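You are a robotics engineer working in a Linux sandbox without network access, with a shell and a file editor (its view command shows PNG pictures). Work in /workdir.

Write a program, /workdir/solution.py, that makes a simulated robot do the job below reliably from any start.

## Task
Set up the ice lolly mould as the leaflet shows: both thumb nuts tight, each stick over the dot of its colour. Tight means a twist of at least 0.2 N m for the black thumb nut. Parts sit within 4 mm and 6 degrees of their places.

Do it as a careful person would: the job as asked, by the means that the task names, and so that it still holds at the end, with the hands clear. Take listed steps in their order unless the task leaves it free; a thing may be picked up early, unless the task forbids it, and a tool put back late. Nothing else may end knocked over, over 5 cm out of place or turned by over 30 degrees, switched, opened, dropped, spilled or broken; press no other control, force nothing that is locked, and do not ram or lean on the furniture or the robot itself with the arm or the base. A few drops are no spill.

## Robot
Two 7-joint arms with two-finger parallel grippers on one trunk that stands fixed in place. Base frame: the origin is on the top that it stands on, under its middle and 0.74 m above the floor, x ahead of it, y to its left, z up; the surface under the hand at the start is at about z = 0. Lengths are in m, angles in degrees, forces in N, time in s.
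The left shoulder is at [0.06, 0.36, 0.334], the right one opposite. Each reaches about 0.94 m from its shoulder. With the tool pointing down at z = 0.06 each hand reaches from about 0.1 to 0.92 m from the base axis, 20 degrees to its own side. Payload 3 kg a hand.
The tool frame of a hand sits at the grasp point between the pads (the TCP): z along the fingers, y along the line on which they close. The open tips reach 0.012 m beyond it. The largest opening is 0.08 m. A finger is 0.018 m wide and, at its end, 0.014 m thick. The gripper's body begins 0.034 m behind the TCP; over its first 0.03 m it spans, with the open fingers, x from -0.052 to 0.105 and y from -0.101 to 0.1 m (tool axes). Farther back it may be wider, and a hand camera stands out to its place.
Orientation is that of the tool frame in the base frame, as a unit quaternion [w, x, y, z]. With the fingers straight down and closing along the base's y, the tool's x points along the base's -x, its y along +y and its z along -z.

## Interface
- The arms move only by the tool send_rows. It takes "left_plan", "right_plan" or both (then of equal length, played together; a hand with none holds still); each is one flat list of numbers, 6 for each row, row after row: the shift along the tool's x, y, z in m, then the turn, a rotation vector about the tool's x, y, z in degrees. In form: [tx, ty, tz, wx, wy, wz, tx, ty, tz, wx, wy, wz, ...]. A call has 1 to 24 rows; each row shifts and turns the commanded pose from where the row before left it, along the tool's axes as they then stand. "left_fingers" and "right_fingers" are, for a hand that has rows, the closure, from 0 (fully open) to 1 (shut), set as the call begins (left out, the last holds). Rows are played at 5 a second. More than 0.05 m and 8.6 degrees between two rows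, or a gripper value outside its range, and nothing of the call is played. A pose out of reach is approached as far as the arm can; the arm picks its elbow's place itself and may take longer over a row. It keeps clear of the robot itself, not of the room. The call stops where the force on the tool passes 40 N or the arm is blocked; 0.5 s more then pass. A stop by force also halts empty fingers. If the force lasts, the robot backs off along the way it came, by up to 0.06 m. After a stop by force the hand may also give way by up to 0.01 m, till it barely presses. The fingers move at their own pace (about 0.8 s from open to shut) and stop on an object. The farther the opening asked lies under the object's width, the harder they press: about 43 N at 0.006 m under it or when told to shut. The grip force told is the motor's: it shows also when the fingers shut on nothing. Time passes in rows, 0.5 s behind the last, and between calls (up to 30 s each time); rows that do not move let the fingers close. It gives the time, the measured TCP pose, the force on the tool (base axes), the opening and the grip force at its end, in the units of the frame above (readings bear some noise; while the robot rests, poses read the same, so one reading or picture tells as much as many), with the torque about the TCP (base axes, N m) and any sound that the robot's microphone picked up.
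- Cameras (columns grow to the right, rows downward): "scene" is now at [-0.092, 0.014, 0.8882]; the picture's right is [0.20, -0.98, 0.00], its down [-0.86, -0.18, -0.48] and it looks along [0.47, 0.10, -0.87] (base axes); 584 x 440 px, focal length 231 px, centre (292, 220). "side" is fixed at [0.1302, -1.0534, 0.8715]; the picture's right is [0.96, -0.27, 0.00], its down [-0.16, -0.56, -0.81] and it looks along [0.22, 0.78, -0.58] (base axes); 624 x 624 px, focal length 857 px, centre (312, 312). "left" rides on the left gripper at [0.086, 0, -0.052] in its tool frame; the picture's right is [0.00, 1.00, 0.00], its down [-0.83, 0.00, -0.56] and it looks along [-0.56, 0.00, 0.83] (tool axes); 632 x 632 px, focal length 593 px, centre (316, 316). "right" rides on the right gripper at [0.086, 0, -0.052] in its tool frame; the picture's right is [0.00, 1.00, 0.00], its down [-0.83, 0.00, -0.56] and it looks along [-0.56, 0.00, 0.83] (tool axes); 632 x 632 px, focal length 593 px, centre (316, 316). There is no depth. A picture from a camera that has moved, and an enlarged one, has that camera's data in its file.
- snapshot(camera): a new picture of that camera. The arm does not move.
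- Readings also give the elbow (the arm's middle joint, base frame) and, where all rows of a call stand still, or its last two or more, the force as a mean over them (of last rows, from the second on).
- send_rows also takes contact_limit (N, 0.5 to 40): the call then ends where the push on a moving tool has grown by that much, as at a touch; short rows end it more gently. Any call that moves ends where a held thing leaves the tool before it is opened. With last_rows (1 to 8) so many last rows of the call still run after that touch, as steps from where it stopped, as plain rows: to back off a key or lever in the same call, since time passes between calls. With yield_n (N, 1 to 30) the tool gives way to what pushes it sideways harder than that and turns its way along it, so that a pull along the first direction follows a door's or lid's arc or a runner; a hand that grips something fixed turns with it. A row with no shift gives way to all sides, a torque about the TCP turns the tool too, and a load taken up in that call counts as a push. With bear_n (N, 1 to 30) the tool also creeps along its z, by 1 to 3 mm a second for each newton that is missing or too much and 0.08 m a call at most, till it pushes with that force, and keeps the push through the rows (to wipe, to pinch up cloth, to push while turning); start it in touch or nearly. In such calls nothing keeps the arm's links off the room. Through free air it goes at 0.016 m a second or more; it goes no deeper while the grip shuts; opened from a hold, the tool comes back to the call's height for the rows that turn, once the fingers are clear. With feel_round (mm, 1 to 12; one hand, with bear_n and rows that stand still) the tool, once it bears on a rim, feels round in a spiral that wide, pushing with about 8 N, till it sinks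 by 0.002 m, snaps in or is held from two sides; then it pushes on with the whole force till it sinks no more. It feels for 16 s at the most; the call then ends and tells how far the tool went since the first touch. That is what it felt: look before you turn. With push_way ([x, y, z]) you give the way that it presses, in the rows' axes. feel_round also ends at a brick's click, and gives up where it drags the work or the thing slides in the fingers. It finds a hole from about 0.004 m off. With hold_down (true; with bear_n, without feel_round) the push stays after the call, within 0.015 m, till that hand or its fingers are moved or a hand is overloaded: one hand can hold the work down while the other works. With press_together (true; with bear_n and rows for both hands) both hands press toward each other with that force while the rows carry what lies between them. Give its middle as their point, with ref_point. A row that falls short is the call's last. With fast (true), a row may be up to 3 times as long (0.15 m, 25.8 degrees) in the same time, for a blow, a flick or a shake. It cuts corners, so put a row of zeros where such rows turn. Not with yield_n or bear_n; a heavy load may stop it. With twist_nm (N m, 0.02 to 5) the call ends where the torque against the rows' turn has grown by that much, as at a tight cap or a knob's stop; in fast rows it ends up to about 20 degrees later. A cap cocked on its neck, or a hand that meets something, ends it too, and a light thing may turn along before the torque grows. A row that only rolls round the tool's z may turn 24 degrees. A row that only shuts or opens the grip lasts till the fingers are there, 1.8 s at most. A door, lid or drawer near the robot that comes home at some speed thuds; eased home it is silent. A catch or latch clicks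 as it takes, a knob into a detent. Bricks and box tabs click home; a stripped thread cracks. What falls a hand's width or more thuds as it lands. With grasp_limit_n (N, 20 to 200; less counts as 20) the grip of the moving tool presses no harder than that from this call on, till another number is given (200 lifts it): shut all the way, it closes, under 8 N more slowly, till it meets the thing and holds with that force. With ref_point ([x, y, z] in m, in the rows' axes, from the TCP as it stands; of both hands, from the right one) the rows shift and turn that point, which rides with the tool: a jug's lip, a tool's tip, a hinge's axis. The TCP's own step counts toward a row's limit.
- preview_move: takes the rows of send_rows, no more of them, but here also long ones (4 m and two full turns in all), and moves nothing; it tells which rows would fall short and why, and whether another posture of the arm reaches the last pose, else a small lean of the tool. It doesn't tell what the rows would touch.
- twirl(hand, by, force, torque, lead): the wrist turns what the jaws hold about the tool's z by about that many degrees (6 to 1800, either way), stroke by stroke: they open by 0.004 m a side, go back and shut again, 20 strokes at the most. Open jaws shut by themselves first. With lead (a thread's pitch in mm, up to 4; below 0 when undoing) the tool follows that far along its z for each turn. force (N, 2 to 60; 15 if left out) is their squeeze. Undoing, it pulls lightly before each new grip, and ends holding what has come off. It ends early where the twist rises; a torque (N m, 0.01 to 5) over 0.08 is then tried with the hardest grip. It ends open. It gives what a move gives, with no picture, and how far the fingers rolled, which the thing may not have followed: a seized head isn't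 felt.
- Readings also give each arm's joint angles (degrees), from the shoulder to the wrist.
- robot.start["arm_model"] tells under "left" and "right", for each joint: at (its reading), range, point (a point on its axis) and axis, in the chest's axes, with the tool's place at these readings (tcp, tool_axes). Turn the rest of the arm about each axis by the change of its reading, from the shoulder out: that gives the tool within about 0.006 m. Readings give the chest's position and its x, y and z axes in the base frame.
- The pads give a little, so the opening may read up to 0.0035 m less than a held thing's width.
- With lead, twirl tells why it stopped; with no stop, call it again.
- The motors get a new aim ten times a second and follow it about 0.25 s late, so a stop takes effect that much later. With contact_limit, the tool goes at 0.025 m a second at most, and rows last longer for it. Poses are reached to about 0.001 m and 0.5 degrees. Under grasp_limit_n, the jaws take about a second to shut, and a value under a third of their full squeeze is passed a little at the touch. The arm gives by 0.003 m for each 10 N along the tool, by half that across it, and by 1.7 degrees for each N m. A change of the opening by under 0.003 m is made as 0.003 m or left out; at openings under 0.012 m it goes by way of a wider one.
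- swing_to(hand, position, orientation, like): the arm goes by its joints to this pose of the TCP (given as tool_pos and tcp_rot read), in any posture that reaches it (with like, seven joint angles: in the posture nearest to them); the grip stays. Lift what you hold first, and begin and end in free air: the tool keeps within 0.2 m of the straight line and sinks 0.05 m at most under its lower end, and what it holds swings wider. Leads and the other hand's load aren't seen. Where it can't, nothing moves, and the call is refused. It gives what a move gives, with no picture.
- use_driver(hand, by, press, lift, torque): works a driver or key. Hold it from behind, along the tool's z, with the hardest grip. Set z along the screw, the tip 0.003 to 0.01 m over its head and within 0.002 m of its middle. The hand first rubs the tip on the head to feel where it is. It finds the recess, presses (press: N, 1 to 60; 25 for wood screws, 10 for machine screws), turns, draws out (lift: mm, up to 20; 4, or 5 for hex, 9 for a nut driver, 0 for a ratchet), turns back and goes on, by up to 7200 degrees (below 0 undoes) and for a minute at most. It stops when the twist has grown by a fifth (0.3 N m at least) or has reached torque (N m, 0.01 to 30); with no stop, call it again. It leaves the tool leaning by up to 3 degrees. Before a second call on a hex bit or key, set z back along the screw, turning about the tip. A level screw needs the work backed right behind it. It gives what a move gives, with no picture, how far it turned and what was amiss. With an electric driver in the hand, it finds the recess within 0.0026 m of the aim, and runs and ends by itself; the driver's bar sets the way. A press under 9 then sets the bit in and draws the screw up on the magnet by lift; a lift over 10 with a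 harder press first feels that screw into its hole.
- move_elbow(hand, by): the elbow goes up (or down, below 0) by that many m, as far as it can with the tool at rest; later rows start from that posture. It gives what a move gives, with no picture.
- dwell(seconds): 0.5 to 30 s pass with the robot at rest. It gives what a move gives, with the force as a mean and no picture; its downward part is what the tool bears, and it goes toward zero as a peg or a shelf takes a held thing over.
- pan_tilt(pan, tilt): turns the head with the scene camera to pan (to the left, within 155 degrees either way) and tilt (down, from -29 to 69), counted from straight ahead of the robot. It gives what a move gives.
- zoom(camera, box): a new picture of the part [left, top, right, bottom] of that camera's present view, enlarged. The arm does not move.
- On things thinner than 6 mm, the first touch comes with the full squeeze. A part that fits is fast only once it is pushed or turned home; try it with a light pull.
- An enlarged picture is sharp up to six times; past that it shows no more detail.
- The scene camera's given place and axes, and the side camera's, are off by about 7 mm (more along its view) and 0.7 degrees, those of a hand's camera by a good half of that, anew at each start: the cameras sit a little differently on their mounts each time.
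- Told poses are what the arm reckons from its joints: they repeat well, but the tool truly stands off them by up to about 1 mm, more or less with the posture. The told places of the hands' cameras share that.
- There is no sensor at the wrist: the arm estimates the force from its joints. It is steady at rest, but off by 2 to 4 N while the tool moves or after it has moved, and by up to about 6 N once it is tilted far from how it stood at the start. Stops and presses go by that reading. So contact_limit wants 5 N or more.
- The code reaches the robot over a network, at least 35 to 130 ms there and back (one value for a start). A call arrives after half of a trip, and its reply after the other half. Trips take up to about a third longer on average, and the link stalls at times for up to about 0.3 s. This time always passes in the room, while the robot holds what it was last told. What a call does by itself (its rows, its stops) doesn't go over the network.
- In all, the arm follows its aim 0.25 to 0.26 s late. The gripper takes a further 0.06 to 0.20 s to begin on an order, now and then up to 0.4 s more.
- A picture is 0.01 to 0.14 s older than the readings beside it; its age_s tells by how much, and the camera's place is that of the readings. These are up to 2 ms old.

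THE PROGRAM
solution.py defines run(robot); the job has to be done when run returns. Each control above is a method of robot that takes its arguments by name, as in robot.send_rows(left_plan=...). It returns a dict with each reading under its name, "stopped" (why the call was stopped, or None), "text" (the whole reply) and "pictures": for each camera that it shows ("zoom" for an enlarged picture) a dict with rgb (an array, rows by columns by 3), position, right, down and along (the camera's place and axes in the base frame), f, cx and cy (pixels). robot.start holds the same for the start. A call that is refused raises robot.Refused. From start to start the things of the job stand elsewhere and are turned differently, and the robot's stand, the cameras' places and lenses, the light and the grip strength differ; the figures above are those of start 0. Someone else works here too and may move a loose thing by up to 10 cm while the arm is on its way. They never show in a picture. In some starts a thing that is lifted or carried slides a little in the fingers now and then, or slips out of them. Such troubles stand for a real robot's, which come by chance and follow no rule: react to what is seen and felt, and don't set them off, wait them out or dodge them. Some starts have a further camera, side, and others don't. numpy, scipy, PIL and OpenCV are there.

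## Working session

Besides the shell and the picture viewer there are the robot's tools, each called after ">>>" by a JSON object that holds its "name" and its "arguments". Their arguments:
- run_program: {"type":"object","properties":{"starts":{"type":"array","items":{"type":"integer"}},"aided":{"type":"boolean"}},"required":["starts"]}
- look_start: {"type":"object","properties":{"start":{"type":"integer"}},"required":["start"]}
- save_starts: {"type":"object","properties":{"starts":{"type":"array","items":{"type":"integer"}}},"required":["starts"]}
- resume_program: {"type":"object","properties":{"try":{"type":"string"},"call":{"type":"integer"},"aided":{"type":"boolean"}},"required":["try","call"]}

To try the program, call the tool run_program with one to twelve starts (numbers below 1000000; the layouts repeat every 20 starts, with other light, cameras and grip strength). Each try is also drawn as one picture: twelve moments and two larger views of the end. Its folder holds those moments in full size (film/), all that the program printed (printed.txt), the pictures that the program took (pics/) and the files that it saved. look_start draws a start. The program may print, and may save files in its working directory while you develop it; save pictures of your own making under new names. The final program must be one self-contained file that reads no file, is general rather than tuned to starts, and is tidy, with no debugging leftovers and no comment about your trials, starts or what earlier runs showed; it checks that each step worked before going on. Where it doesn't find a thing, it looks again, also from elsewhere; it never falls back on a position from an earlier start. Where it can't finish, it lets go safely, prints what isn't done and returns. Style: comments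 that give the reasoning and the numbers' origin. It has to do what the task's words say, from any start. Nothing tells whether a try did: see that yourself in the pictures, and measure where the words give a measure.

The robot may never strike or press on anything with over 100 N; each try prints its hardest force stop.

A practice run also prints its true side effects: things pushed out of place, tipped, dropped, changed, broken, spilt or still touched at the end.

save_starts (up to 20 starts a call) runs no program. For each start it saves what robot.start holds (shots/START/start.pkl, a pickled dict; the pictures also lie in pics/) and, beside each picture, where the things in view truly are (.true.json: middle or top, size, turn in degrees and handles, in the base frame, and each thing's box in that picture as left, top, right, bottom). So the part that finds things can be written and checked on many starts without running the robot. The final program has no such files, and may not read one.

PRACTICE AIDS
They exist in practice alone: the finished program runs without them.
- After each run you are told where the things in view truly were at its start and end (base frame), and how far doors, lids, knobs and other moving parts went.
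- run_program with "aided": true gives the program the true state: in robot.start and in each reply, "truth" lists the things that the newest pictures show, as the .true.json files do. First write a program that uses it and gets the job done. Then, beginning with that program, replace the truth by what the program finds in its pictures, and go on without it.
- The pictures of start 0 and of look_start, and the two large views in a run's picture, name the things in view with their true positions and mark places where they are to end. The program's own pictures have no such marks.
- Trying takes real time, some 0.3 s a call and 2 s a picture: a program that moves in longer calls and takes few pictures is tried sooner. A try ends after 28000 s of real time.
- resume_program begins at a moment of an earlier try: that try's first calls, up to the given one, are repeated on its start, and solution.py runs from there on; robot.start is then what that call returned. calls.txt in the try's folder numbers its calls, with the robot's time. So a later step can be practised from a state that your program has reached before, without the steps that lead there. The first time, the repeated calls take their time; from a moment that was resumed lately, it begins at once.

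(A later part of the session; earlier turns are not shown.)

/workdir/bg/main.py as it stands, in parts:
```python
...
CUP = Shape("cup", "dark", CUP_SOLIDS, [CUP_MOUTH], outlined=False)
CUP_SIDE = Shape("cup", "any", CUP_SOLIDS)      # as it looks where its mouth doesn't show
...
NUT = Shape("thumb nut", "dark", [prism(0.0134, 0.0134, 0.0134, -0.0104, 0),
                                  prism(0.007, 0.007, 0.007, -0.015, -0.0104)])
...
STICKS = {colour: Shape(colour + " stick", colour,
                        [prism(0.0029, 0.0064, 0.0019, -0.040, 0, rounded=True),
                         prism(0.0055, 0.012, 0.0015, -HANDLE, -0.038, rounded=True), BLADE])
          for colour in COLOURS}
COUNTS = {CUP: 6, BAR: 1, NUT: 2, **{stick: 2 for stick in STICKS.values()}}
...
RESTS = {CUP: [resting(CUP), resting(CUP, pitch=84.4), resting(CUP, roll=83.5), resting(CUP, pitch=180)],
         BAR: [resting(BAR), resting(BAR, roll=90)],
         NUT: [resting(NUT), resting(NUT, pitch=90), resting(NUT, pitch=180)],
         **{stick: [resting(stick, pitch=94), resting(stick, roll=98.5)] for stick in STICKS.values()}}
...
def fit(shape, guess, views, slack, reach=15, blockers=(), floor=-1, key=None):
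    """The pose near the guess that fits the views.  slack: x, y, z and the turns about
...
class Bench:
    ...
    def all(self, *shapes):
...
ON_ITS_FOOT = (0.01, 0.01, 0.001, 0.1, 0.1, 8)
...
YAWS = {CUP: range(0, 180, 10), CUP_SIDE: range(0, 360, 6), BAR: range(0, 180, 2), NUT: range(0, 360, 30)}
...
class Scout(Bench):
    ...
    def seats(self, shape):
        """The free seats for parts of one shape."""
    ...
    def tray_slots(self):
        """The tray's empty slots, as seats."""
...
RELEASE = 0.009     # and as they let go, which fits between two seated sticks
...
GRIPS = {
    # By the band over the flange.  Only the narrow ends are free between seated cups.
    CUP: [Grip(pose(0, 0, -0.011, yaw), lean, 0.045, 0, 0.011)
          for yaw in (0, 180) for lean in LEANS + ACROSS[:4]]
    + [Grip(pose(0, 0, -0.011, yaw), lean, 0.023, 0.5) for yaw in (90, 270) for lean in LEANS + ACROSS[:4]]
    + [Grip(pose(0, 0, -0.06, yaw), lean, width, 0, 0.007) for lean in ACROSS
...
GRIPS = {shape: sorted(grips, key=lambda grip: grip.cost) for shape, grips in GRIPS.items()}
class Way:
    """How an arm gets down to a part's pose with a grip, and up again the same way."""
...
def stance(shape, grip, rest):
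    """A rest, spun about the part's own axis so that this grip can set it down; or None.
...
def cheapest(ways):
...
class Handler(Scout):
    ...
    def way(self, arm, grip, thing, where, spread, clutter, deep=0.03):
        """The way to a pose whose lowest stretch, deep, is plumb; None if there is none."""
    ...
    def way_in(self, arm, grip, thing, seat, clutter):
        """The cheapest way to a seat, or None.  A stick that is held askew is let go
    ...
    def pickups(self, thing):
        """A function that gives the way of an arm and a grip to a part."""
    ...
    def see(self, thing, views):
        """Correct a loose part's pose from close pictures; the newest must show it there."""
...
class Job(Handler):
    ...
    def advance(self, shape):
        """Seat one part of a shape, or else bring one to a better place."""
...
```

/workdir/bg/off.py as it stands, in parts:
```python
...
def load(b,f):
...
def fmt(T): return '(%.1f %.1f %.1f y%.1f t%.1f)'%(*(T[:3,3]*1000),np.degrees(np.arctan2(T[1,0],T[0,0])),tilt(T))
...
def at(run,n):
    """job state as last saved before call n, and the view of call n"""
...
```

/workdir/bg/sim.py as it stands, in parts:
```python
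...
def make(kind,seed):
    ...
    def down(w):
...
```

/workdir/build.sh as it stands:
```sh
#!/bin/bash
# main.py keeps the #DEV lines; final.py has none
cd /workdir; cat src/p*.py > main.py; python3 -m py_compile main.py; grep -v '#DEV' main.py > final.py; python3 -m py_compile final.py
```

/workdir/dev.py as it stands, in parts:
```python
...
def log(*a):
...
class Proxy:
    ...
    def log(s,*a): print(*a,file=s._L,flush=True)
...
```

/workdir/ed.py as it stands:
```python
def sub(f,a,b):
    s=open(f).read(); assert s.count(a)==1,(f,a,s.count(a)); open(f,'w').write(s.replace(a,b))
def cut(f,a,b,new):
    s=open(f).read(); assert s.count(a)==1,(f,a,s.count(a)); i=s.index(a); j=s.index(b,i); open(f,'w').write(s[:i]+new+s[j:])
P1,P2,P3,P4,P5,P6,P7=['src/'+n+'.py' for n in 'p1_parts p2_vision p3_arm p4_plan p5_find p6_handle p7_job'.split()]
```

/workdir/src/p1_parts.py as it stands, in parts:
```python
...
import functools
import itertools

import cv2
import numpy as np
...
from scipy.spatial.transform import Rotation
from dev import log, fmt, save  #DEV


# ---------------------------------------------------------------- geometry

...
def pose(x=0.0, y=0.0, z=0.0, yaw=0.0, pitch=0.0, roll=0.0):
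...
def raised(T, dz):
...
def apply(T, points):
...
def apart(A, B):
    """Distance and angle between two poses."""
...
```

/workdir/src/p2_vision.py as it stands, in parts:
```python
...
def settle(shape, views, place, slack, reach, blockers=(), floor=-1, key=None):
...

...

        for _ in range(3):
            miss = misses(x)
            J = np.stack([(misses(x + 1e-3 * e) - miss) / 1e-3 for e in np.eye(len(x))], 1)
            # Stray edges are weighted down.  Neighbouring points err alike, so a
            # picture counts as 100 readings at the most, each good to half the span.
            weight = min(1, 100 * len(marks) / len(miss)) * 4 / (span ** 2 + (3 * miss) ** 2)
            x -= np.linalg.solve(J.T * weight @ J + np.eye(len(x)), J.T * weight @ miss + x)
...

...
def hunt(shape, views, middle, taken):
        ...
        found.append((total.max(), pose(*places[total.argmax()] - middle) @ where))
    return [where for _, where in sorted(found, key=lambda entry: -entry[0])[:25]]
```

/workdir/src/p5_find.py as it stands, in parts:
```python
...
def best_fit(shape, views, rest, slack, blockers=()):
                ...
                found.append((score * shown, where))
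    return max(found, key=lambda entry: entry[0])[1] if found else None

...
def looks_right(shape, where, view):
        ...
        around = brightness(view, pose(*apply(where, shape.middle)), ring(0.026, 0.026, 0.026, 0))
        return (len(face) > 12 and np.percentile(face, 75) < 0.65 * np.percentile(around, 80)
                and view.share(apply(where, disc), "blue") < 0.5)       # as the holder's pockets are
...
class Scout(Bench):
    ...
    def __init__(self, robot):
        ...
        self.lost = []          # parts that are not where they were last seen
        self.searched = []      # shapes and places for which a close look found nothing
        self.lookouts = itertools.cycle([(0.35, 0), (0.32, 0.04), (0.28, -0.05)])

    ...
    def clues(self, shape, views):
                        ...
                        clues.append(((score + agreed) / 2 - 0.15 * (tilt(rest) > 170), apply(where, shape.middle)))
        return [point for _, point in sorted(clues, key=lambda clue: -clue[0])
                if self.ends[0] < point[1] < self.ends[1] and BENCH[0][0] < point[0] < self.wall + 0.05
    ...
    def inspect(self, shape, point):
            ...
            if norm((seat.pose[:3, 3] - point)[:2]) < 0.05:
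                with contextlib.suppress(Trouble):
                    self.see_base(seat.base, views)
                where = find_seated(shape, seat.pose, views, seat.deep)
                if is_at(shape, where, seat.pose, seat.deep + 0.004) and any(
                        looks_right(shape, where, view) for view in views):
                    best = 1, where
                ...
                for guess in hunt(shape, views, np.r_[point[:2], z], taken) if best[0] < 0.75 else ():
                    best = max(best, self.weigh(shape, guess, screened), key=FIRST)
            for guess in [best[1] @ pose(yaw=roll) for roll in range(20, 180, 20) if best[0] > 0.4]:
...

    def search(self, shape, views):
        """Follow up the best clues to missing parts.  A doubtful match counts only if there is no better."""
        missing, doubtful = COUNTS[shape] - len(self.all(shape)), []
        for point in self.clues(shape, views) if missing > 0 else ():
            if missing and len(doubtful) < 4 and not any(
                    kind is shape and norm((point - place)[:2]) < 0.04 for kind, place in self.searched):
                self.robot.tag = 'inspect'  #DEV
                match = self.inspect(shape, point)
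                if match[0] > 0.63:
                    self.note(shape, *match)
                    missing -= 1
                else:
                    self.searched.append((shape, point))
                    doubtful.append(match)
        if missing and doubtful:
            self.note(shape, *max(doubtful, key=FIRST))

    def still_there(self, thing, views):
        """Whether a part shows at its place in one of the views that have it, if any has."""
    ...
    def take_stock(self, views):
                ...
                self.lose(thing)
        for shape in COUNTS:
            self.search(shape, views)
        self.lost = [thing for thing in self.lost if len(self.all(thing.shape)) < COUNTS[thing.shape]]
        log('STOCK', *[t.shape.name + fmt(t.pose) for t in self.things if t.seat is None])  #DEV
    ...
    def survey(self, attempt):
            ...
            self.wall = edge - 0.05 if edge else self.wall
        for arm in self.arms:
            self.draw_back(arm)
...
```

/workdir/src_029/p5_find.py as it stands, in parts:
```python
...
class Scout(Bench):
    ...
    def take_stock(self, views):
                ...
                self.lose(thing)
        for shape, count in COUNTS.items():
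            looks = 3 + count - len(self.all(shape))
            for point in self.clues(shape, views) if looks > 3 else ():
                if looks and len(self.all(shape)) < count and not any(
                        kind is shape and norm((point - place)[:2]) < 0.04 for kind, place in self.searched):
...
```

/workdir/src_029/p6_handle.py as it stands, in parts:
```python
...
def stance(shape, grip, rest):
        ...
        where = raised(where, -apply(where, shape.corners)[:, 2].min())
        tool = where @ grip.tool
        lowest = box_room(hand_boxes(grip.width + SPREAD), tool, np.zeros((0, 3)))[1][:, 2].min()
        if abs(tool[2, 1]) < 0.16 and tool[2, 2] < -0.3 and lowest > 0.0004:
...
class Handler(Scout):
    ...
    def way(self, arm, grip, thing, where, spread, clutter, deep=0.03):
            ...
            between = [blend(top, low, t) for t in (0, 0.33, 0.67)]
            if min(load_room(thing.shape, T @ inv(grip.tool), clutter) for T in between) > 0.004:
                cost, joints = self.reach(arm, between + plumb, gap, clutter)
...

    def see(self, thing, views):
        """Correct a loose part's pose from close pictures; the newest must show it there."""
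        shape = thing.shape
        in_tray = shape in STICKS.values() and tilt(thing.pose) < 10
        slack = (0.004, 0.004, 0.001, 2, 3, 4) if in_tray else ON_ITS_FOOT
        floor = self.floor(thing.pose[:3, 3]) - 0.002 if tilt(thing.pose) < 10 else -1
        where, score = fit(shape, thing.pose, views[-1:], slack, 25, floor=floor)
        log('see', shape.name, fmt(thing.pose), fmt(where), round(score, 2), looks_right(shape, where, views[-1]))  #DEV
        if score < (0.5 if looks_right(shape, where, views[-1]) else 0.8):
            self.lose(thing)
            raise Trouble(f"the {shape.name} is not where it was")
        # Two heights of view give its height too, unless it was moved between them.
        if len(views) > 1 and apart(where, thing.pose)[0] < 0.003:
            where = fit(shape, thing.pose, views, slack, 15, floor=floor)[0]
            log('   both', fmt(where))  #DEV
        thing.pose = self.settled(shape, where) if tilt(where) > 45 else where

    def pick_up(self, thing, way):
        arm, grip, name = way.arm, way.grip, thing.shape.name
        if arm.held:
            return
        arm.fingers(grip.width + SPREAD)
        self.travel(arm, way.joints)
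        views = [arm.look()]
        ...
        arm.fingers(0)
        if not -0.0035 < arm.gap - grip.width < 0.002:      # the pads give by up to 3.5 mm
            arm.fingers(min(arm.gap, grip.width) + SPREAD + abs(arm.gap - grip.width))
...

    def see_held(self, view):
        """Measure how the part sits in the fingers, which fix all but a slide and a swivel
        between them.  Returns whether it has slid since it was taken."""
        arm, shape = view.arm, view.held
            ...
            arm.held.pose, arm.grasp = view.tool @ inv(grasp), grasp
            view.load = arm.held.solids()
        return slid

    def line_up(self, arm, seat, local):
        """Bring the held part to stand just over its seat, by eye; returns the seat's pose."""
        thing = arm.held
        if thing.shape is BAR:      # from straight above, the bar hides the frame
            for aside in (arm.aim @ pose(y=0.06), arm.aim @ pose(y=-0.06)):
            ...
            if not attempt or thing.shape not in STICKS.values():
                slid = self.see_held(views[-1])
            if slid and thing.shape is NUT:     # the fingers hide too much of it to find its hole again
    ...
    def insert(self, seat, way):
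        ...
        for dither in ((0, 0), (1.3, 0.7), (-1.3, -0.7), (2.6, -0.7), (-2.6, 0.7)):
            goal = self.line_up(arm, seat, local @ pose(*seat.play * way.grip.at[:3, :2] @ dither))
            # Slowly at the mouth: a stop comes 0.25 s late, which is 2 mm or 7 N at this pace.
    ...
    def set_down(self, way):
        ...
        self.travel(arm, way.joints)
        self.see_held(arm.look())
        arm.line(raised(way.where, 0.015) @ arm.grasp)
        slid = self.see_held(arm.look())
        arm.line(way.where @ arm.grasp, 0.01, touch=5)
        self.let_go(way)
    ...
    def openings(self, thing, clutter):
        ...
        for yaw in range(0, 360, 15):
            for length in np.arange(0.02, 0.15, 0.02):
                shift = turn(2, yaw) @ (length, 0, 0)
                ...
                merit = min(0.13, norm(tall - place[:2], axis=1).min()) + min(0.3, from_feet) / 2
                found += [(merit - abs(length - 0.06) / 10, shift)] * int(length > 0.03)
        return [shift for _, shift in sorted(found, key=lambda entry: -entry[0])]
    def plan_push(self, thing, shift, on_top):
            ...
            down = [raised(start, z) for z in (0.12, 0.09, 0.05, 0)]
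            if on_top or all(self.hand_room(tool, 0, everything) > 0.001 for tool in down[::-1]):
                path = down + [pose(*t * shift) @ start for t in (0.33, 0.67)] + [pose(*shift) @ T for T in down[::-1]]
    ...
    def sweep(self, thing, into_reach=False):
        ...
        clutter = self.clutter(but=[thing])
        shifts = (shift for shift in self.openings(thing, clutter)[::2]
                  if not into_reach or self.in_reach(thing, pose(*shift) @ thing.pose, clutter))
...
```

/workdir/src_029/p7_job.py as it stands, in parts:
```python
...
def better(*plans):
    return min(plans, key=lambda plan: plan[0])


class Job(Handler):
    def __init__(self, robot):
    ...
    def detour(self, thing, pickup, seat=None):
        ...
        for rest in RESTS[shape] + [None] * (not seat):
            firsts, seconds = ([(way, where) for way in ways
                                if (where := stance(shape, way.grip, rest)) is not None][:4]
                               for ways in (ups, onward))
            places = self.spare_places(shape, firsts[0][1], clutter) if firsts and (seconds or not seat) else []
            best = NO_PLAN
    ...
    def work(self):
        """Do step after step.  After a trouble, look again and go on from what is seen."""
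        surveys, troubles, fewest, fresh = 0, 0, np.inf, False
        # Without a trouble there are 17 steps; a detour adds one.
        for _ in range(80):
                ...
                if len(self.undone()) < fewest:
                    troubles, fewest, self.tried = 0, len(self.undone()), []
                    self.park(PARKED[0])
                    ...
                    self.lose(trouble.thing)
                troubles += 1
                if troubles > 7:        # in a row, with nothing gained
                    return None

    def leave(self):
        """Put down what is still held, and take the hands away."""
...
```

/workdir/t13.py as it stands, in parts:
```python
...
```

```bash
cd /workdir && export OMP_NUM_THREADS=1; cat > e2.py <<'E'
from ed import *
import re
sub(P1,"import itertools\n","import itertools\nimport operator\n")
sub(P1,"from dev import log, fmt, save  #DEV\n","from dev import log, fmt, save  #DEV\n\nFIRST = operator.itemgetter(0)      # options are tuples that begin with their score or cost\n")
for f in (P2,P5,P6,P7):
    s=open(f).read()
    s=s.replace("key=lambda entry: entry[0])","key=FIRST)").replace("key=lambda plan: plan[0])","key=FIRST)").replace("key=lambda entry: -entry[0])","key=FIRST, reverse=True)").replace("key=lambda clue: -clue[0])","key=FIRST, reverse=True)")
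    open(f,'w').write(s)
sub(P5,"len(face) > 12 and","len(face) > 6 and")
cut(P6,"    def see(self, thing, views):","    def pick_up(",'''    def see(self, thing, views):
        """Correct a loose part's pose from close pictures; the newest must show it there, if it can."""
        shape, views = thing.shape, self.screened(views, thing.centre, thing)
        if views[-1].hidden(apply(thing.pose, shape.skin)).mean() > 0.75:
            return
        in_tray = shape in STICKS.values() and tilt(thing.pose) < 10
        slack = (0.004, 0.004, 0.001, 2, 3, 4) if in_tray else ON_ITS_FOOT
        floor = self.floor(thing.pose[:3, 3]) - 0.002 if tilt(thing.pose) < 10 else -1
        for key, reach in ((None, 25), ("any", 10)):    # in deep shadow, only its plain edges show
            where, score = fit(shape, thing.pose, views[-1:], slack, reach, floor=floor, key=key)
            log('see', shape.name, fmt(thing.pose), fmt(where), round(score, 2), looks_right(shape, where, views[-1]))  #DEV
            if score > (0.5 if looks_right(shape, where, views[-1]) else 0.8):
                break
        else:
            self.lose(thing)
            raise Trouble(f"the {shape.name} is not where it was")
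        # Two heights of view give its height too, unless it was moved between them.
        if len(views) > 1 and apart(where, thing.pose)[0] < 0.003:
            where = fit(shape, thing.pose, views, slack, min(reach, 15), floor=floor, key=key)[0]
            log('   both', fmt(where))  #DEV
        thing.pose = self.settled(shape, where) if tilt(where) > 45 else where

''')
sub(P6,"        if not -0.0035 < arm.gap - grip.width < 0.002:      # the pads give by up to 3.5 mm","        if not max(0.001, grip.width - 0.0035) < arm.gap < grip.width + 0.002:      # the pads give by up to 3.5 mm")
sub(P6,'''        tool = where @ grip.tool
        if tool[2, 2] > -0.3 or''','''        hold = arm.grasp if arm.held is thing and arm.grip is grip else grip.tool
        tool = where @ (grip.tool if near(hold, grip.tool, 0.004, 5) else hold)     # unless it has slid far
        if tool[2, 2] > -0.3 or''')
sub(P6,"load_room(thing.shape, T @ inv(grip.tool), clutter) for T in between","load_room(thing.shape, T @ inv(hold), clutter) for T in between")
sub(P6,'''    def see_held(self, view):
        """Measure how the part sits in the fingers, which fix all but a slide and a swivel
        between them.  Returns whether it has slid since it was taken."""''','''    def see_held(self, view, way):
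        """Measure how the part sits in the fingers, which fix all but a slide and a swivel between
        them, and make sure that its way is still free.  Returns whether it has slid since it was taken."""''')
sub(P6,'''            view.load = arm.held.solids()
        return slid
''','''            view.load = arm.held.solids()
        end = way.where @ arm.grasp
        if apart(end, way.low)[1] > 6 and self.reach(arm, [raised(end, 0.003)], arm.gap, self.clutter())[1] is None:
            raise Trouble(f"the {shape.name} has turned in the fingers")
        return slid
''')
sub(P6,'''    def line_up(self, arm, seat, local):
        """Bring the held part to stand just over its seat, by eye; returns the seat's pose."""
        thing = arm.held
''','''    def line_up(self, way, seat, local):
        """Bring the held part to stand just over its seat, by eye; returns the seat's pose."""
        arm, thing = way.arm, way.arm.held
''')
sub(P6,"slid = self.see_held(views[-1])","slid = self.see_held(views[-1], way)")
sub(P6,"self.line_up(arm, seat,","self.line_up(way, seat,")
sub(P6,'''        self.see_held(arm.look())
        arm.line(raised(way.where, 0.015) @ arm.grasp)
        slid = self.see_held(arm.look())
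''','''        slid = self.see_held(arm.look(), way)
        arm.line(raised(way.where, 0.015) @ arm.grasp, touch=8 * slid)
        slid = self.see_held(arm.look(), way)
''')
cut(P6,"            if on_top or all(self.hand_room(tool, 0, everything)","                for arm in self.arms:",'''            stroke = [pose(*t * shift) @ start for t in np.linspace(0, 1, 16)]
            if ((on_top or all(self.hand_room(tool, 0, everything) > 0.001 for tool in down[::-1]))
                    and all(self.hand_room(tool, 0, clutter) > 0.001 for tool in stroke)):
                path = down + stroke[5:-1:5] + [pose(*shift) @ tool for tool in down[::-1]]
''')
sub(P6,"for length in np.arange(0.02, 0.15, 0.02):","for length in np.arange(0.01, 0.15, 0.01):")
sub(P6,"* int(length > 0.03)","* int(length > 0.035)")
sub(P6,"self.openings(thing, clutter)[::2]","self.openings(thing, clutter)[::3]")
sub(P7,"        surveys, troubles, fewest, fresh = 0, 0, np.inf, False\n","        surveys, troubles, fewest, fresh = 0, [], np.inf, False\n")
sub(P7,"troubles, fewest, self.tried = 0, len(self.undone()), []","troubles, fewest, self.tried = [], len(self.undone()), []")
cut(P7,"                troubles += 1\n","    def leave(self)",'''                elif str(trouble) in troubles:      # the same once more: the next try must go another way
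                    for arm in self.arms:
                        arm.barred.append(arm.aim)
                troubles.append(str(trouble))
                if len(troubles) > 9:       # in a row, with nothing gained
                    return None

''')
sub(P7,'''            with contextlib.suppress(Trouble):
                self.lift(arm)
                if arm.held:
                    self.put_aside(arm.held)
''','''            for _ in range(3):
                with contextlib.suppress(Trouble):
                    self.lift(arm)
                    if arm.held:
                        self.put_aside(arm.held)
''')
E
python3 e2.py && ./build.sh; cat > t19.py <<'E'
"""replay the logged inspections with the present code"""
from off import *
import sys
main.log=lambda *a:None
N={s.name:s for s in COUNTS}
for run in sorted(sum((glob.glob('runs/'+a) for a in sys.argv[1:]),[])):
    snaps=[];seen=set()
    for l in open(run+'/log.txt'):
        if 'snapshot' in l: snaps.append(int(l.split()[0][1:]))
        m=re.match(r'INSPECT (.*) \[(.*)\] (\d) (.*) (\S+)$',l)
        if m and int(m[3])>1:
            sh=N[m[1]]; p=np.array(m[2].split(),float)/1000; ns=snaps[-int(m[3]):]
            k=(m[1],tuple((p[:2]*50).round()))
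            if k in seen or m[5]=='1': continue
            seen.add(k)
            try: b,_=at(run,ns[0])
            except IndexError: continue
            for a in b.arms: a.held=None
            V=[load(b,glob.glob(f'{run}/snap{n:04d}_*')[0]) for n in ns]
            tr=[t for v in V for t in v.truth or []]
            b.things=[t for t in b.things if t.seat is not None or t.shape not in COUNTS or (t.shape is not sh or norm((t.centre-p)[:2])>.07) and any(norm(t.centre-x['centre'])<.008 for x in tr)]
            b.close_views=lambda *a:V; t=time.time(); s,w=b.inspect(sh,p)
            T=[np.array(x['centre']) for x in tr if x['name'].endswith(sh.name) or (sh.key in x['name'] and 'stick' in x['name'])]
            e=min([norm(apply(w,sh.middle)-c) for c in T],default=1) if s else 1
            print(run[-8:],ns[-1],m[1][:6],'old',m[5],'new %.2f'%s,'err %.0f'%(1000*e),'t%.0f'%tilt(w) if s else '','%.0fs'%(time.time()-t),flush=True)
E
(python3 t19.py '029_start10*' > a.txt 2>&1 &); python3 t19.py '029_start??' > b.txt 2>&1; sleep 20; paste a.txt b.txt | expand -t 58 | cut -c3-
```

```text
art100 163 cup old 0.8 new 0.80 err 2 t83 10s           _start43 222 cup old 0.84 new 0.83 err 0 t0 9s
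art100 389 thumb  old 0.8 new 0.83 err 1 t3 2s          _start43 470 thumb  old 0.93 new 0.93 err 1 t2 2s
art100 443 thumb  old 0.5 new 0.15 err 155 t94 7s       _start43 788 yellow old 0.97 new 0.97 err 1000 t94 6s
art100 454 thumb  old 0.7 new 0.69 err 1 t2 6s          _start43 833 yellow old 0.92 new 0.92 err 1000 t94 6s
art100 872 thumb  old 0.76 new 0.76 err 1 t48 2s        _start43 902 yellow old 0.79 new 0.88 err 1000 t3 13s
art100 896 thumb  old 0.86 new 0.86 err 1 t2 2s         _start43 1006 green  old 1.0 new 1.00 err 1000 t94 6s
art100 1067 pink s old 0.94 new 0.94 err 1000 t94 6s    _start83 184 cup old 0.5 new 0.35 err 126 t90 42s
art100 1129 pink s old 0.91 new 0.91 err 1000 t94 7s    _start83 197 cup old 0.64 new 0.70 err 1 t82 43s
art101 135 cup old 0.98 new 0.98 err 1 t1 10s           _start83 374 cup old 0.73 new 0.76 err 1 t81 41s
art101 490 thumb  old 0.5 new 0.21 err 65 t61 5s        _start85 336 thumb  old 0.9 new 0.90 err 1 t1 2s
art101 499 thumb  old 0.5 new 0.23 err 146 t10 6s       _start85 646 pink s old 0.7 new 0.78 err 1000 t4 13s
art101 512 thumb  old 0.5 new 0.19 err 122 t77 5s       _start92 134 cup old 0.77 new 0.81 err 1 t84 10s
art101 524 thumb  old 0.5 new 0.28 err 20 t54 6s        _start92 321 cup old 0.71 new 0.71 err 0 t84 39s
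art101 557 thumb  old 0.5 new 0.15 err 258 t88 6s       _start92 598 thumb  old 0.7 new 0.74 err 1000 t176 7s
art101 566 thumb  old 0.5 new 0.31 err 189 t56 5s       _start92 646 thumb  old 0.58 new 0.64 err 1000 t179 7s
art101 578 thumb  old 0.5 new 0.20 err 230 t100 7s      _start92 787 thumb  old 0.5 new 0.22 err 55 t91 6s
art101 587 thumb  old 0.5 new 0.23 err 556 t38 5s       _start92 818 thumb  old 0.97 new 0.98 err 0 t179 2s
art101 620 thumb  old 0.5 new 0.26 err 392 t151 7s      _start92 827 pink s old 0.72 new 0.83 err 1000 t4 13s
art101 631 thumb  old 0.5 new 0.22 err 551 t87 5s       _start92 841 pink s old 0.81 new 0.90 err 1000 t4 12s
art101 692 thumb  old 0.5 new 0.31 err 242 t14 6s       _start92 853 yellow old 0.76 new 0.82 err 1000 t4 12s
art101 726 thumb  old 0.5 new 0.24 err 392 t151 7s      _start92 865 yellow old 0.81 new 0.88 err 1000 t4 12s
art102 130 cup old 0.68 new 0.96 err 1 t1 21s           _start92 876 green  old 0.79 new 0.88 err 1000 t4 12s
art102 383 thumb  old 0.97 new 0.97 err 0 t178 2s       _start92 892 green  old 0.83 new 0.91 err 1000 t4 12s
art102 545 thumb  old 0.92 new 0.95 err 1 t91 2s        _start92 927 thumb  old 0.81 new 0.82 err 0 t89 2s
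art102 861 green  old 0.99 new 0.99 err 1000 t94 6s     
art104 309 guide  old 0.92 new 0.96 err 1 t1 7s         
art104 393 thumb  old 0.5 new 0.98 err 0 t5 2s          
art104 409 thumb  old 0.8 new 0.80 err 0 t3 2s          
art104 868 green  old 0.83 new 0.90 err 1000 t4 12s     
art106 463 thumb  old 0.5 new 0.22 err 125 t44 5s       
art106 472 thumb  old 0.5 new 0.17 err 117 t92 5s       
art106 481 thumb  old 0.5 new 0.13 err 25 t160 5s       
art106 493 thumb  old 0.64 new 0.66 err 1 t8 6s         
art106 535 yellow old 0.79 new 0.85 err 1000 t4 13s     
art106 569 yellow old 0.98 new 0.98 err 1000 t99 5s     
art106 607 thumb  old 0.72 new 0.71 err 1 t4 6s         
art107 212 cup old 0.53 new 0.43 err 40 t91 42s         
art107 295 cup old 0.57 new 0.52 err 38 t84 38s         
art107 337 cup old 0.6 new 0.55 err 45 t103 40s         
art109 482 thumb  old 0.97 new 0.98 err 1 t178 2s       
art109 516 thumb  old 0.9 new 0.92 err 1 t3 2s          
```

```bash
cd /workdir && export OMP_NUM_THREADS=1; cat > e2.py <<'E'
from ed import *
cut(P5,"    def search(self, shape, views):","    def still_there(",'''    def search(self, shape, views):
        """Follow up the best clues to missing parts, till four have come to nothing."""
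        misses = self.searched.setdefault(shape, [])
        limit = len(misses) + 4
        for point in self.clues(shape, views):
            if len(misses) < limit and all(norm((point - place)[:2]) > 0.04 for _, _, place in misses):
                self.robot.tag = 'inspect'  #DEV
                score, where = self.inspect(shape, point)
                if score < 0.62:        # the frame's many edges alone make up 0.55 of a cup
                    misses.append((score, where, point))
                    continue
                self.note(shape, score, where)
                if len(self.all(shape)) == COUNTS[shape]:
                    return
        if limit > 4:       # after a second round, a doubtful match is better than none
            self.note(shape, *max(misses, key=FIRST)[:2])

''')
sub(P5,'''        for shape in COUNTS:
            self.search(shape, views)
''','''        for shape, count in COUNTS.items():
            if len(self.all(shape)) < count:
                self.search(shape, views)
''')
sub(P5,"        self.searched = []      # shapes and places for which a close look found nothing","        self.searched = {}      # for each shape, the close looks that found nothing sure")
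sub(P5,"        self.searched = []\n","        self.searched = {}\n")
E
python3 e2.py && ./build.sh; grep -n searched dev.py sim.py sol_*.py; cat > t20.py <<'E'
from off import *
import sys
main.log=lambda *a:None
run='runs/029_start107'; b,_=at(run,183)
for a in b.arms: a.held=None
V=[load(b,glob.glob(f'{run}/snap{n:04d}_*')[0]) for n in (183,186,189,194,197,200)]
for t in b.loose():
    if not b.still_there(t,V): b.things.remove(t)
print([(1000*p).round().tolist() for p in b.clues(CUP,V)][:24])
for v in V[3:]:
    for g in scan(v,CUP_SIDE,raised(RESTS[CUP][3],.01),YAWS[CUP_SIDE],3,b.blockers()):
        w,s=fit(CUP,g,[v],ON_ITS_FOOT,8); print(fmt(w),round(s,2),round(fit(CUP,w,V,(.005,.005,.003,5,5,5),5)[1],2))
E
python3 t20.py
cat > t21.py <<'E'
"""replay see() on the logged pick-up views"""
from off import *
import sys
L=[]; main.log=lambda *a:L.append(a)
N={s.name:s for s in COUNTS}; D={}
for run in sorted(sum((glob.glob('runs/'+a) for a in sys.argv[1:]),[])):
    for l in open(run+'/log.txt'):
        if 'snapshot' in l: n=int(l.split()[0][1:])
        m=re.match(r'see (.*?) \((\S+) (\S+) (\S+) .*?\) \((\S+) (\S+) (\S+) .*?\) (\S+) (\S+)',l)
        if m:
            b,v=at(run,n); p=np.array(m.groups()[1:4],float)/1000; q=np.array(m.groups()[4:7],float)/1000
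            t=min(b.loose(N[m[1]]),key=lambda t:norm(t.pose[:3,3]-p)); t.pose[:3,3]=p; L.clear()
            try: b.see(t,[v]); ok=True
            except Trouble: ok=False
            old=float(m[8])>=(.5 if m[9]=='True' else .8); d=1000*norm((t.pose[:3,3]-q)[:2])
            D.setdefault(m[1][-5:],[]).append(L[-1][4] if L else 1)
            if not ok or not old or d>1 or len(L)!=1: print(run[-8:],n,m[1],'old',m[8],m[9],'new',[x[4:] for x in L],ok,'%.1f'%d)
for k in D: print(k,len(D[k]),np.percentile(D[k],[0,5,25,50]))
E
python3 t21.py '029_*' | sed 's/np.float64//g; s/np.True_/T/g; s/np.False_/F/g'
```

```text
[[453.0, -392.0, 23.0], [169.0, -168.0, 45.0], [453.0, -422.0, 28.0], [433.0, -423.0, 26.0], [245.0, -389.0, 23.0], [390.0, -423.0, 27.0], [43.0, -277.0, 32.0], [245.0, -424.0, 25.0], [245.0, -395.0, 23.0], [285.0, -425.0, 27.0], [31.0, 284.0, 52.0], [170.0, -167.0, 47.0], [306.0, -392.0, 21.0], [337.0, -2.0, 0.0], [257.0, 3.0, 0.0], [331.0, -102.0, 0.0], [251.0, -97.0, 0.0], [343.0, 98.0, 0.0], [263.0, 102.0, 0.0], [241.0, -188.0, 19.0], [231.0, -431.0, 51.0], [301.0, -423.0, 26.0], [467.0, -430.0, 50.0], [352.0, 31.0, 34.0]]
(47.4 -440.3 10.0 y-101.9 t180.0) 0.73 0.56
(232.2 -432.5 10.0 y-89.9 t180.0) 0.69 0.69
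(468.1 -431.1 9.9 y87.0 t180.0) 0.76 0.58
(171.9 -171.6 10.0 y170.1 t180.0) 0.9 0.87
(217.2 -183.4 10.0 y-88.0 t180.0) 0.52 0.48
(157.0 -156.3 10.0 y-159.5 t180.0) 0.3 0.41
(50.4 -282.7 10.1 y-75.9 t180.0) 0.71 0.36
(169.8 -166.3 10.0 y156.0 t180.0) 0.8 0.66
(157.1 -184.5 10.0 y171.9 t180.0) 0.3 0.26
start100 353 thumb nut old 0.0 False new [(0.0, F), (0.0, F)] False 0.0
start100 461 thumb nut old 0.54 False new [((0.86), T)] True 0.0
start100 519 thumb nut old 0.52 False new [((0.83), T)] True 0.1
start100 577 thumb nut old 0.5 False new [((0.82), T)] True 0.4
start100 634 thumb nut old 0.52 False new [((0.8), T)] True 0.1
start100 691 thumb nut old 0.56 False new [((0.88), T)] True 0.1
start102 257 cup old 0.7 True new [((0.57), True)] True 2.3
start102 820 green stick old 1.0 True new [((0.82), T)] True 2.4
start106 502 yellow stick old 0.49 True new [((0.5), T), ((0.51), T)] True 0.4
start106 577 thumb nut old 0.19 True new [((0.19), T), ((0.83), T)] True 0.2
start106 614 thumb nut old 0.25 True new [((0.27), T), ((0.83), T)] True 0.2
start106 651 thumb nut old 0.21 True new [((0.21), T), ((0.85), T)] True 0.2
start106 688 thumb nut old 0.38 True new [((0.38), T), ((0.92), T)] True 0.3
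start106 725 thumb nut old 0.25 True new [((0.25), T), ((0.83), T)] True 0.2
start106 762 thumb nut old 0.21 True new [((0.21), T), ((0.85), T)] True 0.3
start107 305 cup old 0.42 True new [((0.41), True), ((0.4), True)] False 1.5
_start43 870 yellow stick old 0.0 False new [(0.0, F), ((0.06), F)] False 0.0
_start83 332 cup old 0.51 True new [((0.38), True), ((0.51), True)] True 0.0
_start83 548 cup old 0.51 True new [((0.47), True), ((0.47), True)] False 1.8
_start83 604 cup old 0.38 True new [((0.39), True), ((0.39), True)] False 0.2
_start83 654 cup old 0.67 True new [((0.44), True), ((0.64), True)] True 0.1
_start83 710 cup old 0.45 True new [((0.44), True), ((0.45), True)] False 1.7
_start92 610 thumb nut old 0.53 False new [((0.79), T)] True 0.3
_start92 650 thumb nut old 0.39 True new [((0.39), T), ((0.96), T)] True 0.2
_start92 686 thumb nut old 0.43 True new [((0.43), T), ((0.98), T)] True 0.1
_start92 722 thumb nut old 0.5 True new [((0.5), T), ((0.91), T)] True 0.1
_start92 725 thumb nut old 0.37 True new [((0.36), T), ((0.94), T)] True 0.2
cup 186 [0.39  0.623 0.92  0.96 ]
e bar 22 [0.99 0.99 1.   1.  ]
b nut 84 [0.    0.622 0.76  0.855]
stick 107 [0.06  0.846 0.99  1.   ]
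```

```bash
cd /workdir && export OMP_NUM_THREADS=1; cat sim.py | head -90
```

```text
"""offline drop simulator: does the planner get a fallen part home?"""
from t4 import *
def make(kind,seed):
    rng=np.random.default_rng(seed); b=world(seed%20); b.rng=rng
    sh={'cup':CUP,'nut':NUT,'bar':BAR}.get(kind) or STICKS[COLOURS[rng.integers(3)]]
    b.dots=list(rng.permutation(b.dots))
    for s,n in COUNTS.items():
        for _ in range(n if s is not sh else rng.integers(n)):
            L=b.loose(s); th=L[rng.integers(len(L))]; S=b.seats(s); st=S[rng.integers(len(S))]; th.pose,th.seat=raised(st.pose,-.008*(s is NUT)),st.index
        if s is sh: break
    L=b.loose(sh); th=L[rng.integers(len(L))]; S=b.seats(sh); st=S[rng.integers(len(S))]; a=th.centre[:2].copy()
    cl=b.clutter(but=[th,*b.all(TRAY,HOLDER)])
    while 1:
        t=rng.uniform(); p=a+(st.pose[:2,3]-a)*t+rng.normal(0,.06,2)
        P={CUP:[0,.8,.15,.05],NUT:[.3,.2,.5],BAR:[.9,.1]}.get(sh,[.93,.07]); k=rng.choice(len(P),p=P)
        T=pose(*p,0,rng.uniform(0,360))@RESTS[sh][k]; C=apply(T,sh.corners); f=b.floor(C); T=raised(T,f.max())
        if f.min()==f.max() and load_room(sh,T,cl)>.001 and norm(C[:,:2],axis=1).min()>.055 and all(norm(C[:,:2]-x.shoulder[:2],axis=1).min()>.075 for x in b.arms) and p[0]>-.04 and (np.abs(apply(inv(b.frame.pose),np.r_[p,0]))[:2]>(.14,.04)).any() and not(apply(inv(b.all(LEAFLET)[0].pose),np.r_[p,0])[0]>0 and abs(apply(inv(b.all(LEAFLET)[0].pose),np.r_[p,0])[1])<.21): break
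    th.pose=T; b.out=[]; b.k=k; stub(b); return b,th
def stub(b):
    rng=b.rng
    for a in b.arms:
        a.fingers=lambda *x:None
        def line(goal,*x,a=a,**k): a.aim=goal; return True
        a.line=line
    b.travel=lambda *x:None; b.insert=lambda *x:None
    def again(th):
        cl=b.clutter(but=[th,*b.all(TRAY,HOLDER)]); c=th.centre; b.out.append('sweep%s'%((1000*c[:2]).round().astype(int),))
        for _ in range(20):
            T=pose(*c,rng.normal(0,20))@pose(*-c)@th.pose; C=apply(T,th.shape.corners); T=raised(T,b.floor(c)-C[:,2].min())
            if load_room(th.shape,T,cl)>0 and b.floor(C).max()==b.floor(c): th.pose=T; break
    b.find_again=again
    def pick(th,w): w.arm.held,w.arm.grip,w.arm.grasp=th,w.grip,w.grip.tool
    def go(w): w.arm.held.pose,w.arm.held=w.where,None; b.out.append('tray')
    def seated(s,w): t=w.arm.held; t.pose,t.seat,w.arm.held=s.pose,s.index,None; b.out.append('seat%s%d'%(w.arm.side[0],w.grip.lean)+('s%d'%(1000*w.short) if w.short else ''))
    def down(w):
        t=w.arm.held; w.arm.held=None; t.pose=w.where; c=t.centre; R=RESTS[t.shape]
        r=min(R,key=lambda r:norm(np.abs(r[2,:2])-np.abs(w.where[2,:2]))*(t.shape is not NUT)+abs(r[2,2]-w.where[2,2]))
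        if abs(tilt(r)-tilt(w.where))>1: t.pose=pose(*c[:2],0,heading(w.where@inv(r)))@r
        b.out.append('aside:%s%d'%(t.shape.name.split()[-1],[x is r for x in R].index(True)))
    b.pick_up,b.let_go,b.leave_seated,b.set_down=pick,go,seated,down
    park=b.park
    def p2(x): b.out.append('park'); return park(x)
    b.park=p2; b.park0=park
def play(b,th):
    tr=0; n=len(b.seated())
    for _ in range(24):
        try: b.advance(th.shape)
        except Trouble as e: b.out.append('T'); tr+=1
        if len(b.seated())>n: n=len(b.seated()); b.tried=[]; b.park0(PARKED[0]); [a.barred.clear() for a in b.arms]
        if not b.loose(th.shape): return True
        if tr>1: break
    return False
def plot(b,th=None):
    im=np.full((420,750,3),235,'u1'); U=lambda p:np.rint(np.c_[375-(p[:,1]-sum(b.ends)/2)*560,370-p[:,0]*560]).astype(np.int32)
    for t in sorted(b.things,key=lambda t:t.shape not in(TRAY,HOLDER)):
        for s in t.solids(): cv2.fillConvexPoly(im,cv2.convexHull(U(s)),(255,0,0) if t is th else {TRAY:(200,200,200),HOLDER:(150,180,230),FRAME:(130,130,130),LEAFLET:(255,255,170),BAR:(0,0,200)}.get(t.shape,(0,0,0)))
    for c,r in [((0,0),.055)]+[(a.shoulder[:2],.075) for a in b.arms]: cv2.circle(im,tuple(U(np.array([c]))[0].tolist()),int(r*560),(90,60,60),-1)
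    return im
if __name__=='__main__':
    for seed in range(int(sys.argv[2]),int(sys.argv[3])) if sys.argv[2]!='=' else map(int,sys.argv[3:]):
        b,th=make(sys.argv[1],seed); c=(1000*th.centre[:2]).round().astype(int); t=time.time(); ok=play(b,th)
        print(sys.argv[1],seed,'OK  ' if ok else 'FAIL',f'r{b.k}',c,*b.out,'%.0fs'%(time.time()-t),flush=True)
```

```bash
cd /workdir && export OMP_NUM_THREADS=1; cat > t22.py <<'E'
from sim import *
import main
b,th=make('nut',36)
for _ in range(2): b.advance(NUT)
print(b.out,fmt(th.pose))
pk=b.pickups(th); seat=b.seats(NUT)[0]; cl=b.clutter(but=[th]); H=list(itertools.product(b.arms,GRIPS[NUT]))
ups=cheapest(pk(*h) for h in H); H=[(a,g) for a,g in H if g.at[1,1]==1]
on=cheapest(b.way_in(*h,th,seat,cl) for h in H); n=len(on)
on+=cheapest(Way(10+g.cost,a,g) for a,g in H if stance(NUT,g,RESTS[NUT][int(tilt(g.at)>170)]) is not None)
for r in RESTS[NUT]:
    print([(w.arm.side[0],round(tilt(w.grip.at)),w.grip.lean) for w in ups if stance(NUT,w.grip,r) is not None][:5],[(w.arm.side[0],round(tilt(w.grip.at)),w.grip.lean,round(w.cost),round(tilt(s))) for w in on if (s:=stance(NUT,w.grip,r)) is not None][:9])
E
python3 t22.py
```

```text
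['seatr20', 'aside:nut2'] (180.0 -170.4 0.0 y-120.0 t180.0)
[] [('l', 0, 0, 0, 0), ('r', 0, 0, 0, 0), ('l', 0, 10, 1, 0), ('l', 0, -10, 1, 0), ('r', 0, 10, 1, 0), ('r', 0, -10, 1, 0), ('l', 0, 20, 1, 0), ('l', 0, -20, 1, 0), ('r', 0, 20, 1, 0)]
[('l', 180, -20), ('l', 180, -20), ('l', 180, -25), ('l', 180, -20), ('l', 180, -20)] [('l', 0, -20, 1, 70), ('r', 0, -20, 1, 70), ('r', 0, -25, 2, 75), ('l', 0, -25, 2, 75), ('r', 0, -30, 2, 75), ('l', 0, -30, 2, 75), ('r', 0, -40, 3, 90), ('l', 0, -40, 3, 90), ('r', 0, 45, 3, 70)]
[('l', 180, -20), ('l', 180, -20), ('l', 180, -25), ('l', 180, 0), ('l', 180, 0)] [('l', 180, -20, 11, 180), ('r', 180, -20, 11, 180), ('l', 180, -25, 12, 180), ('r', 180, -25, 12, 180), ('l', 180, 45, 13, 180), ('r', 180, 45, 13, 180), ('l', 180, 50, 13, 180), ('r', 180, 50, 13, 180)]
```

```bash
cd /workdir && export OMP_NUM_THREADS=1; cat >> t22.py <<'E'
r=RESTS[NUT][1]
F=[(w,s) for w in ups if (s:=stance(NUT,w.grip,r)) is not None]; S=[(w,s) for w in on if (s:=stance(NUT,w.grip,r)) is not None]
P=list(b.spare_places(NUT,F[0][1],cl)); print(len(P),len(F))
for w,s in F[:4]+S[:4]:
    print(w.arm.side,w.grip.lean,round(tilt(s)),round(tilt(s@w.grip.tool)),(s@w.grip.tool)[2,:3].round(2),sum(bool(b.way(w.arm,w.grip,th,p@s,RELEASE,cl)) for p in P[:200]), round(b.hand_room(P[0]@s@w.grip.tool,.035,cl),4))
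E
python3 t22.py | tail -9
```

```text
308 37
left -20 110 130 [ 0.77  0.   -0.64] 12 -0.0141
left -20 110 130 [ 0.77  0.   -0.64] 12 -0.0141
left -25 105 130 [ 0.77  0.   -0.64] 12 -0.0144
left -20 110 130 [ 0.77  0.   -0.64] 12 -0.0142
left -20 70 130 [ 0.77  0.   -0.64] 15 0.0025
right -20 70 130 [ 0.77  0.   -0.64] 8 0.0025
right -25 75 130 [ 0.77  0.   -0.64] 8 0.0026
left -25 75 130 [ 0.77  0.   -0.64] 15 0.0026
```

```bash
cd /workdir && export OMP_NUM_THREADS=1; cat > e2.py <<'E'
from ed import *
sub(P7,'''            firsts, seconds = ([(way, where) for way in ways
                                if (where := stance(shape, way.grip, rest)) is not None][:4]
                               for ways in (ups, onward))
''','''            firsts, seconds = (shortlist(shape, ways, rest) for ways in (ups, onward))
''')
sub(P7,'''class Job(Handler):''','''def shortlist(shape, ways, rest):
    """A few of the ways that suit a rest, each with its stance: the first three, and
    the first of each other arm and lean, since one kind may find no place at all."""
    chosen, kinds = [], set()
    for way in ways:
        kind = way.arm, round(way.grip.lean / 45)
        if (len(chosen) < 3 or kind not in kinds) and (where := stance(shape, way.grip, rest)) is not None:
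            chosen.append((way, where))
            kinds.add(kind)
    return chosen[:6]


class Job(Handler):''')
E
python3 e2.py && ./build.sh; (timeout 500 python3 sim.py nut = 36 21 34 24 10 37 38 32 | cut -c1-150 > a.txt &) ; timeout 500 python3 sim.py cup = 72 73 78 7 | cut -c1-200; cat a.txt; python3 t13.py n21 n34 n24 c7 c20 s30 s37 s57 | tail -1
```

```text
cup 72 OK   r1 [293 433] seatr0 seatr0 seatl0 seatl0 seatl20 aside:cup1 aside:cup0 seatr0 14s
cup 73 OK   r2 [227 542] seatr0 seatl20 seatr10 aside:cup0 seatl0 aside:cup1 aside:cup0 seatr0 10s
cup 78 OK   r2 [214  54] seatl0 seatl0 seatl0 aside:cup1 aside:cup0 seatl0 aside:cup0 seatl-20 20s
cup 7 FAIL r3 [218  43] seatl0 park aside:cup3 park aside:cup3 park sweep[445  56] park sweep[445  -4] park sweep[445 -64] park sweep[445  -4] park sweep[445 -64] park sweep[445  -4] park sweep[445 -6
```

View /workdir/v/a.png

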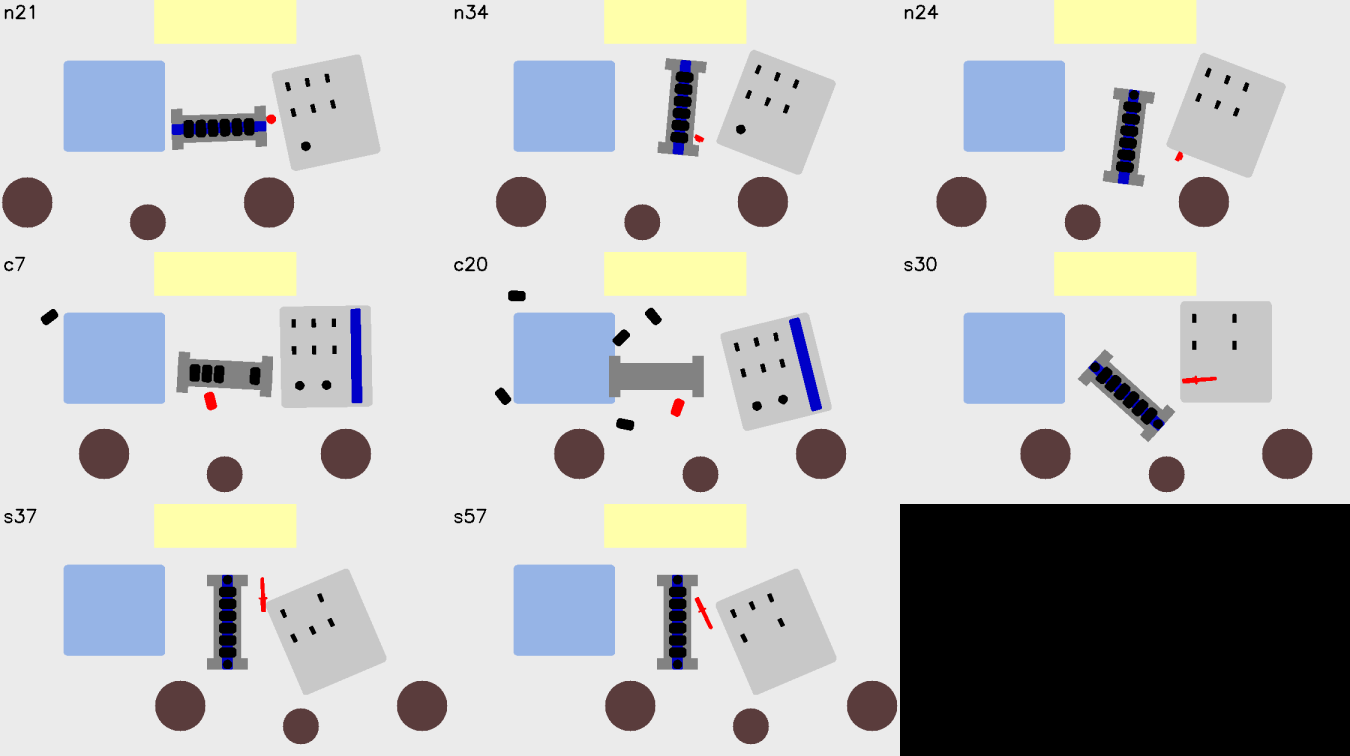

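```bash
cd /workdir && export OMP_NUM_THREADS=1; cat a.txt; cat > t22.py <<'E'
from sim import *
import main
b,th=make(sys.argv[1],int(sys.argv[2])); sh=th.shape
for _ in range(int(sys.argv[3])): b.advance(sh)
print(b.out,fmt(th.pose))
pk=b.pickups(th); cl=b.clutter(but=[th]); H=list(itertools.product(b.arms,GRIPS[sh]))
ups=cheapest(pk(*h) for h in H); H=[(a,g) for a,g in H if sh is not NUT or g.at[1,1]==1]
for seat in b.seats(sh)+(b.tray_slots() if sh in STICKS.values() else []):
  on=cheapest(b.way_in(*h,th,seat,cl) for h in H); print('seat',seat.index,len(on),sorted({(w.arm.side[0],w.grip.lean) for w in on if w.grip.width==.013}))
  if sh in (CUP,NUT): on+=cheapest(Way(10+g.cost,a,g) for a,g in H if stance(sh,g,RESTS[sh][int(tilt(g.at)>170)]) is not None)
  for k,r in enumerate(RESTS[sh]):
    F,S=shortlist(sh,ups,r),shortlist(sh,on,r)
    if F and S:
      P=list(itertools.islice(b.spare_places(sh,F[0][1],cl),150))
      for L in (F,S): print(k,[(w.arm.side[0],w.grip.lean,round(tilt(w.grip.at)),sum(bool(b.way(w.arm,w.grip,th,p@s,RELEASE,cl)) for p in P)) for w,s in L])
    else: print(k,len(F),len(S))
E
(timeout 400 python3 t22.py stick 30 2 > b.txt &); timeout 400 python3 t22.py cup 7 3; sleep 15; cat b.txt
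```

```text
nut 36 OK   r2 [ 252 -389] seatr20 aside:nut2 aside:nut1 aside:nut1 seatl-45 17s
nut 21 FAIL r2 [ 307 -367] seatr25 park aside:stick1 park aside:stick0 park aside:stick1 park T T 18s
nut 34 FAIL r1 [ 248 -169] seatl0 park T T 25s
nut 24 FAIL r1 [ 195 -288] park T T 19s
nut 10 FAIL r2 [123 -17] seatl0 park T T 17s
nut 37 FAIL r2 [170   8] seatr20 aside:nut1 aside:nut1 aside:nut1 aside:nut1 aside:nut1 aside:nut1 aside:nut1 aside:nut1 aside:nut1 aside:nut1 aside:n
nut 38 OK   r2 [ 299 -288] seatl0 aside:nut1 seatr-40 7s
nut 32 OK   r2 [223 159] aside:nut1 aside:nut1 seatr-40 11s
['seatl0', 'park', 'aside:cup3'] (210.0 9.0 0.0 y150.0 t180.0)
seat 4 32 []
0 0 6
1 0 6
2 0 6
3 6 0
['park', 'aside:stick0'] (374.1 38.4 2.8 y-150.0 t94.0)
seat 5 76 [('l', -40), ('l', 40), ('l', 45), ('r', -40), ('r', 40), ('r', 45)]
0 6 0
1 0 3
seat None 72 [('l', -40), ('l', 40), ('r', -40), ('r', 40)]
0 6 0
1 0 3
seat None 72 [('l', -40), ('l', 40), ('r', -40), ('r', 40)]
0 6 0
1 0 3
```

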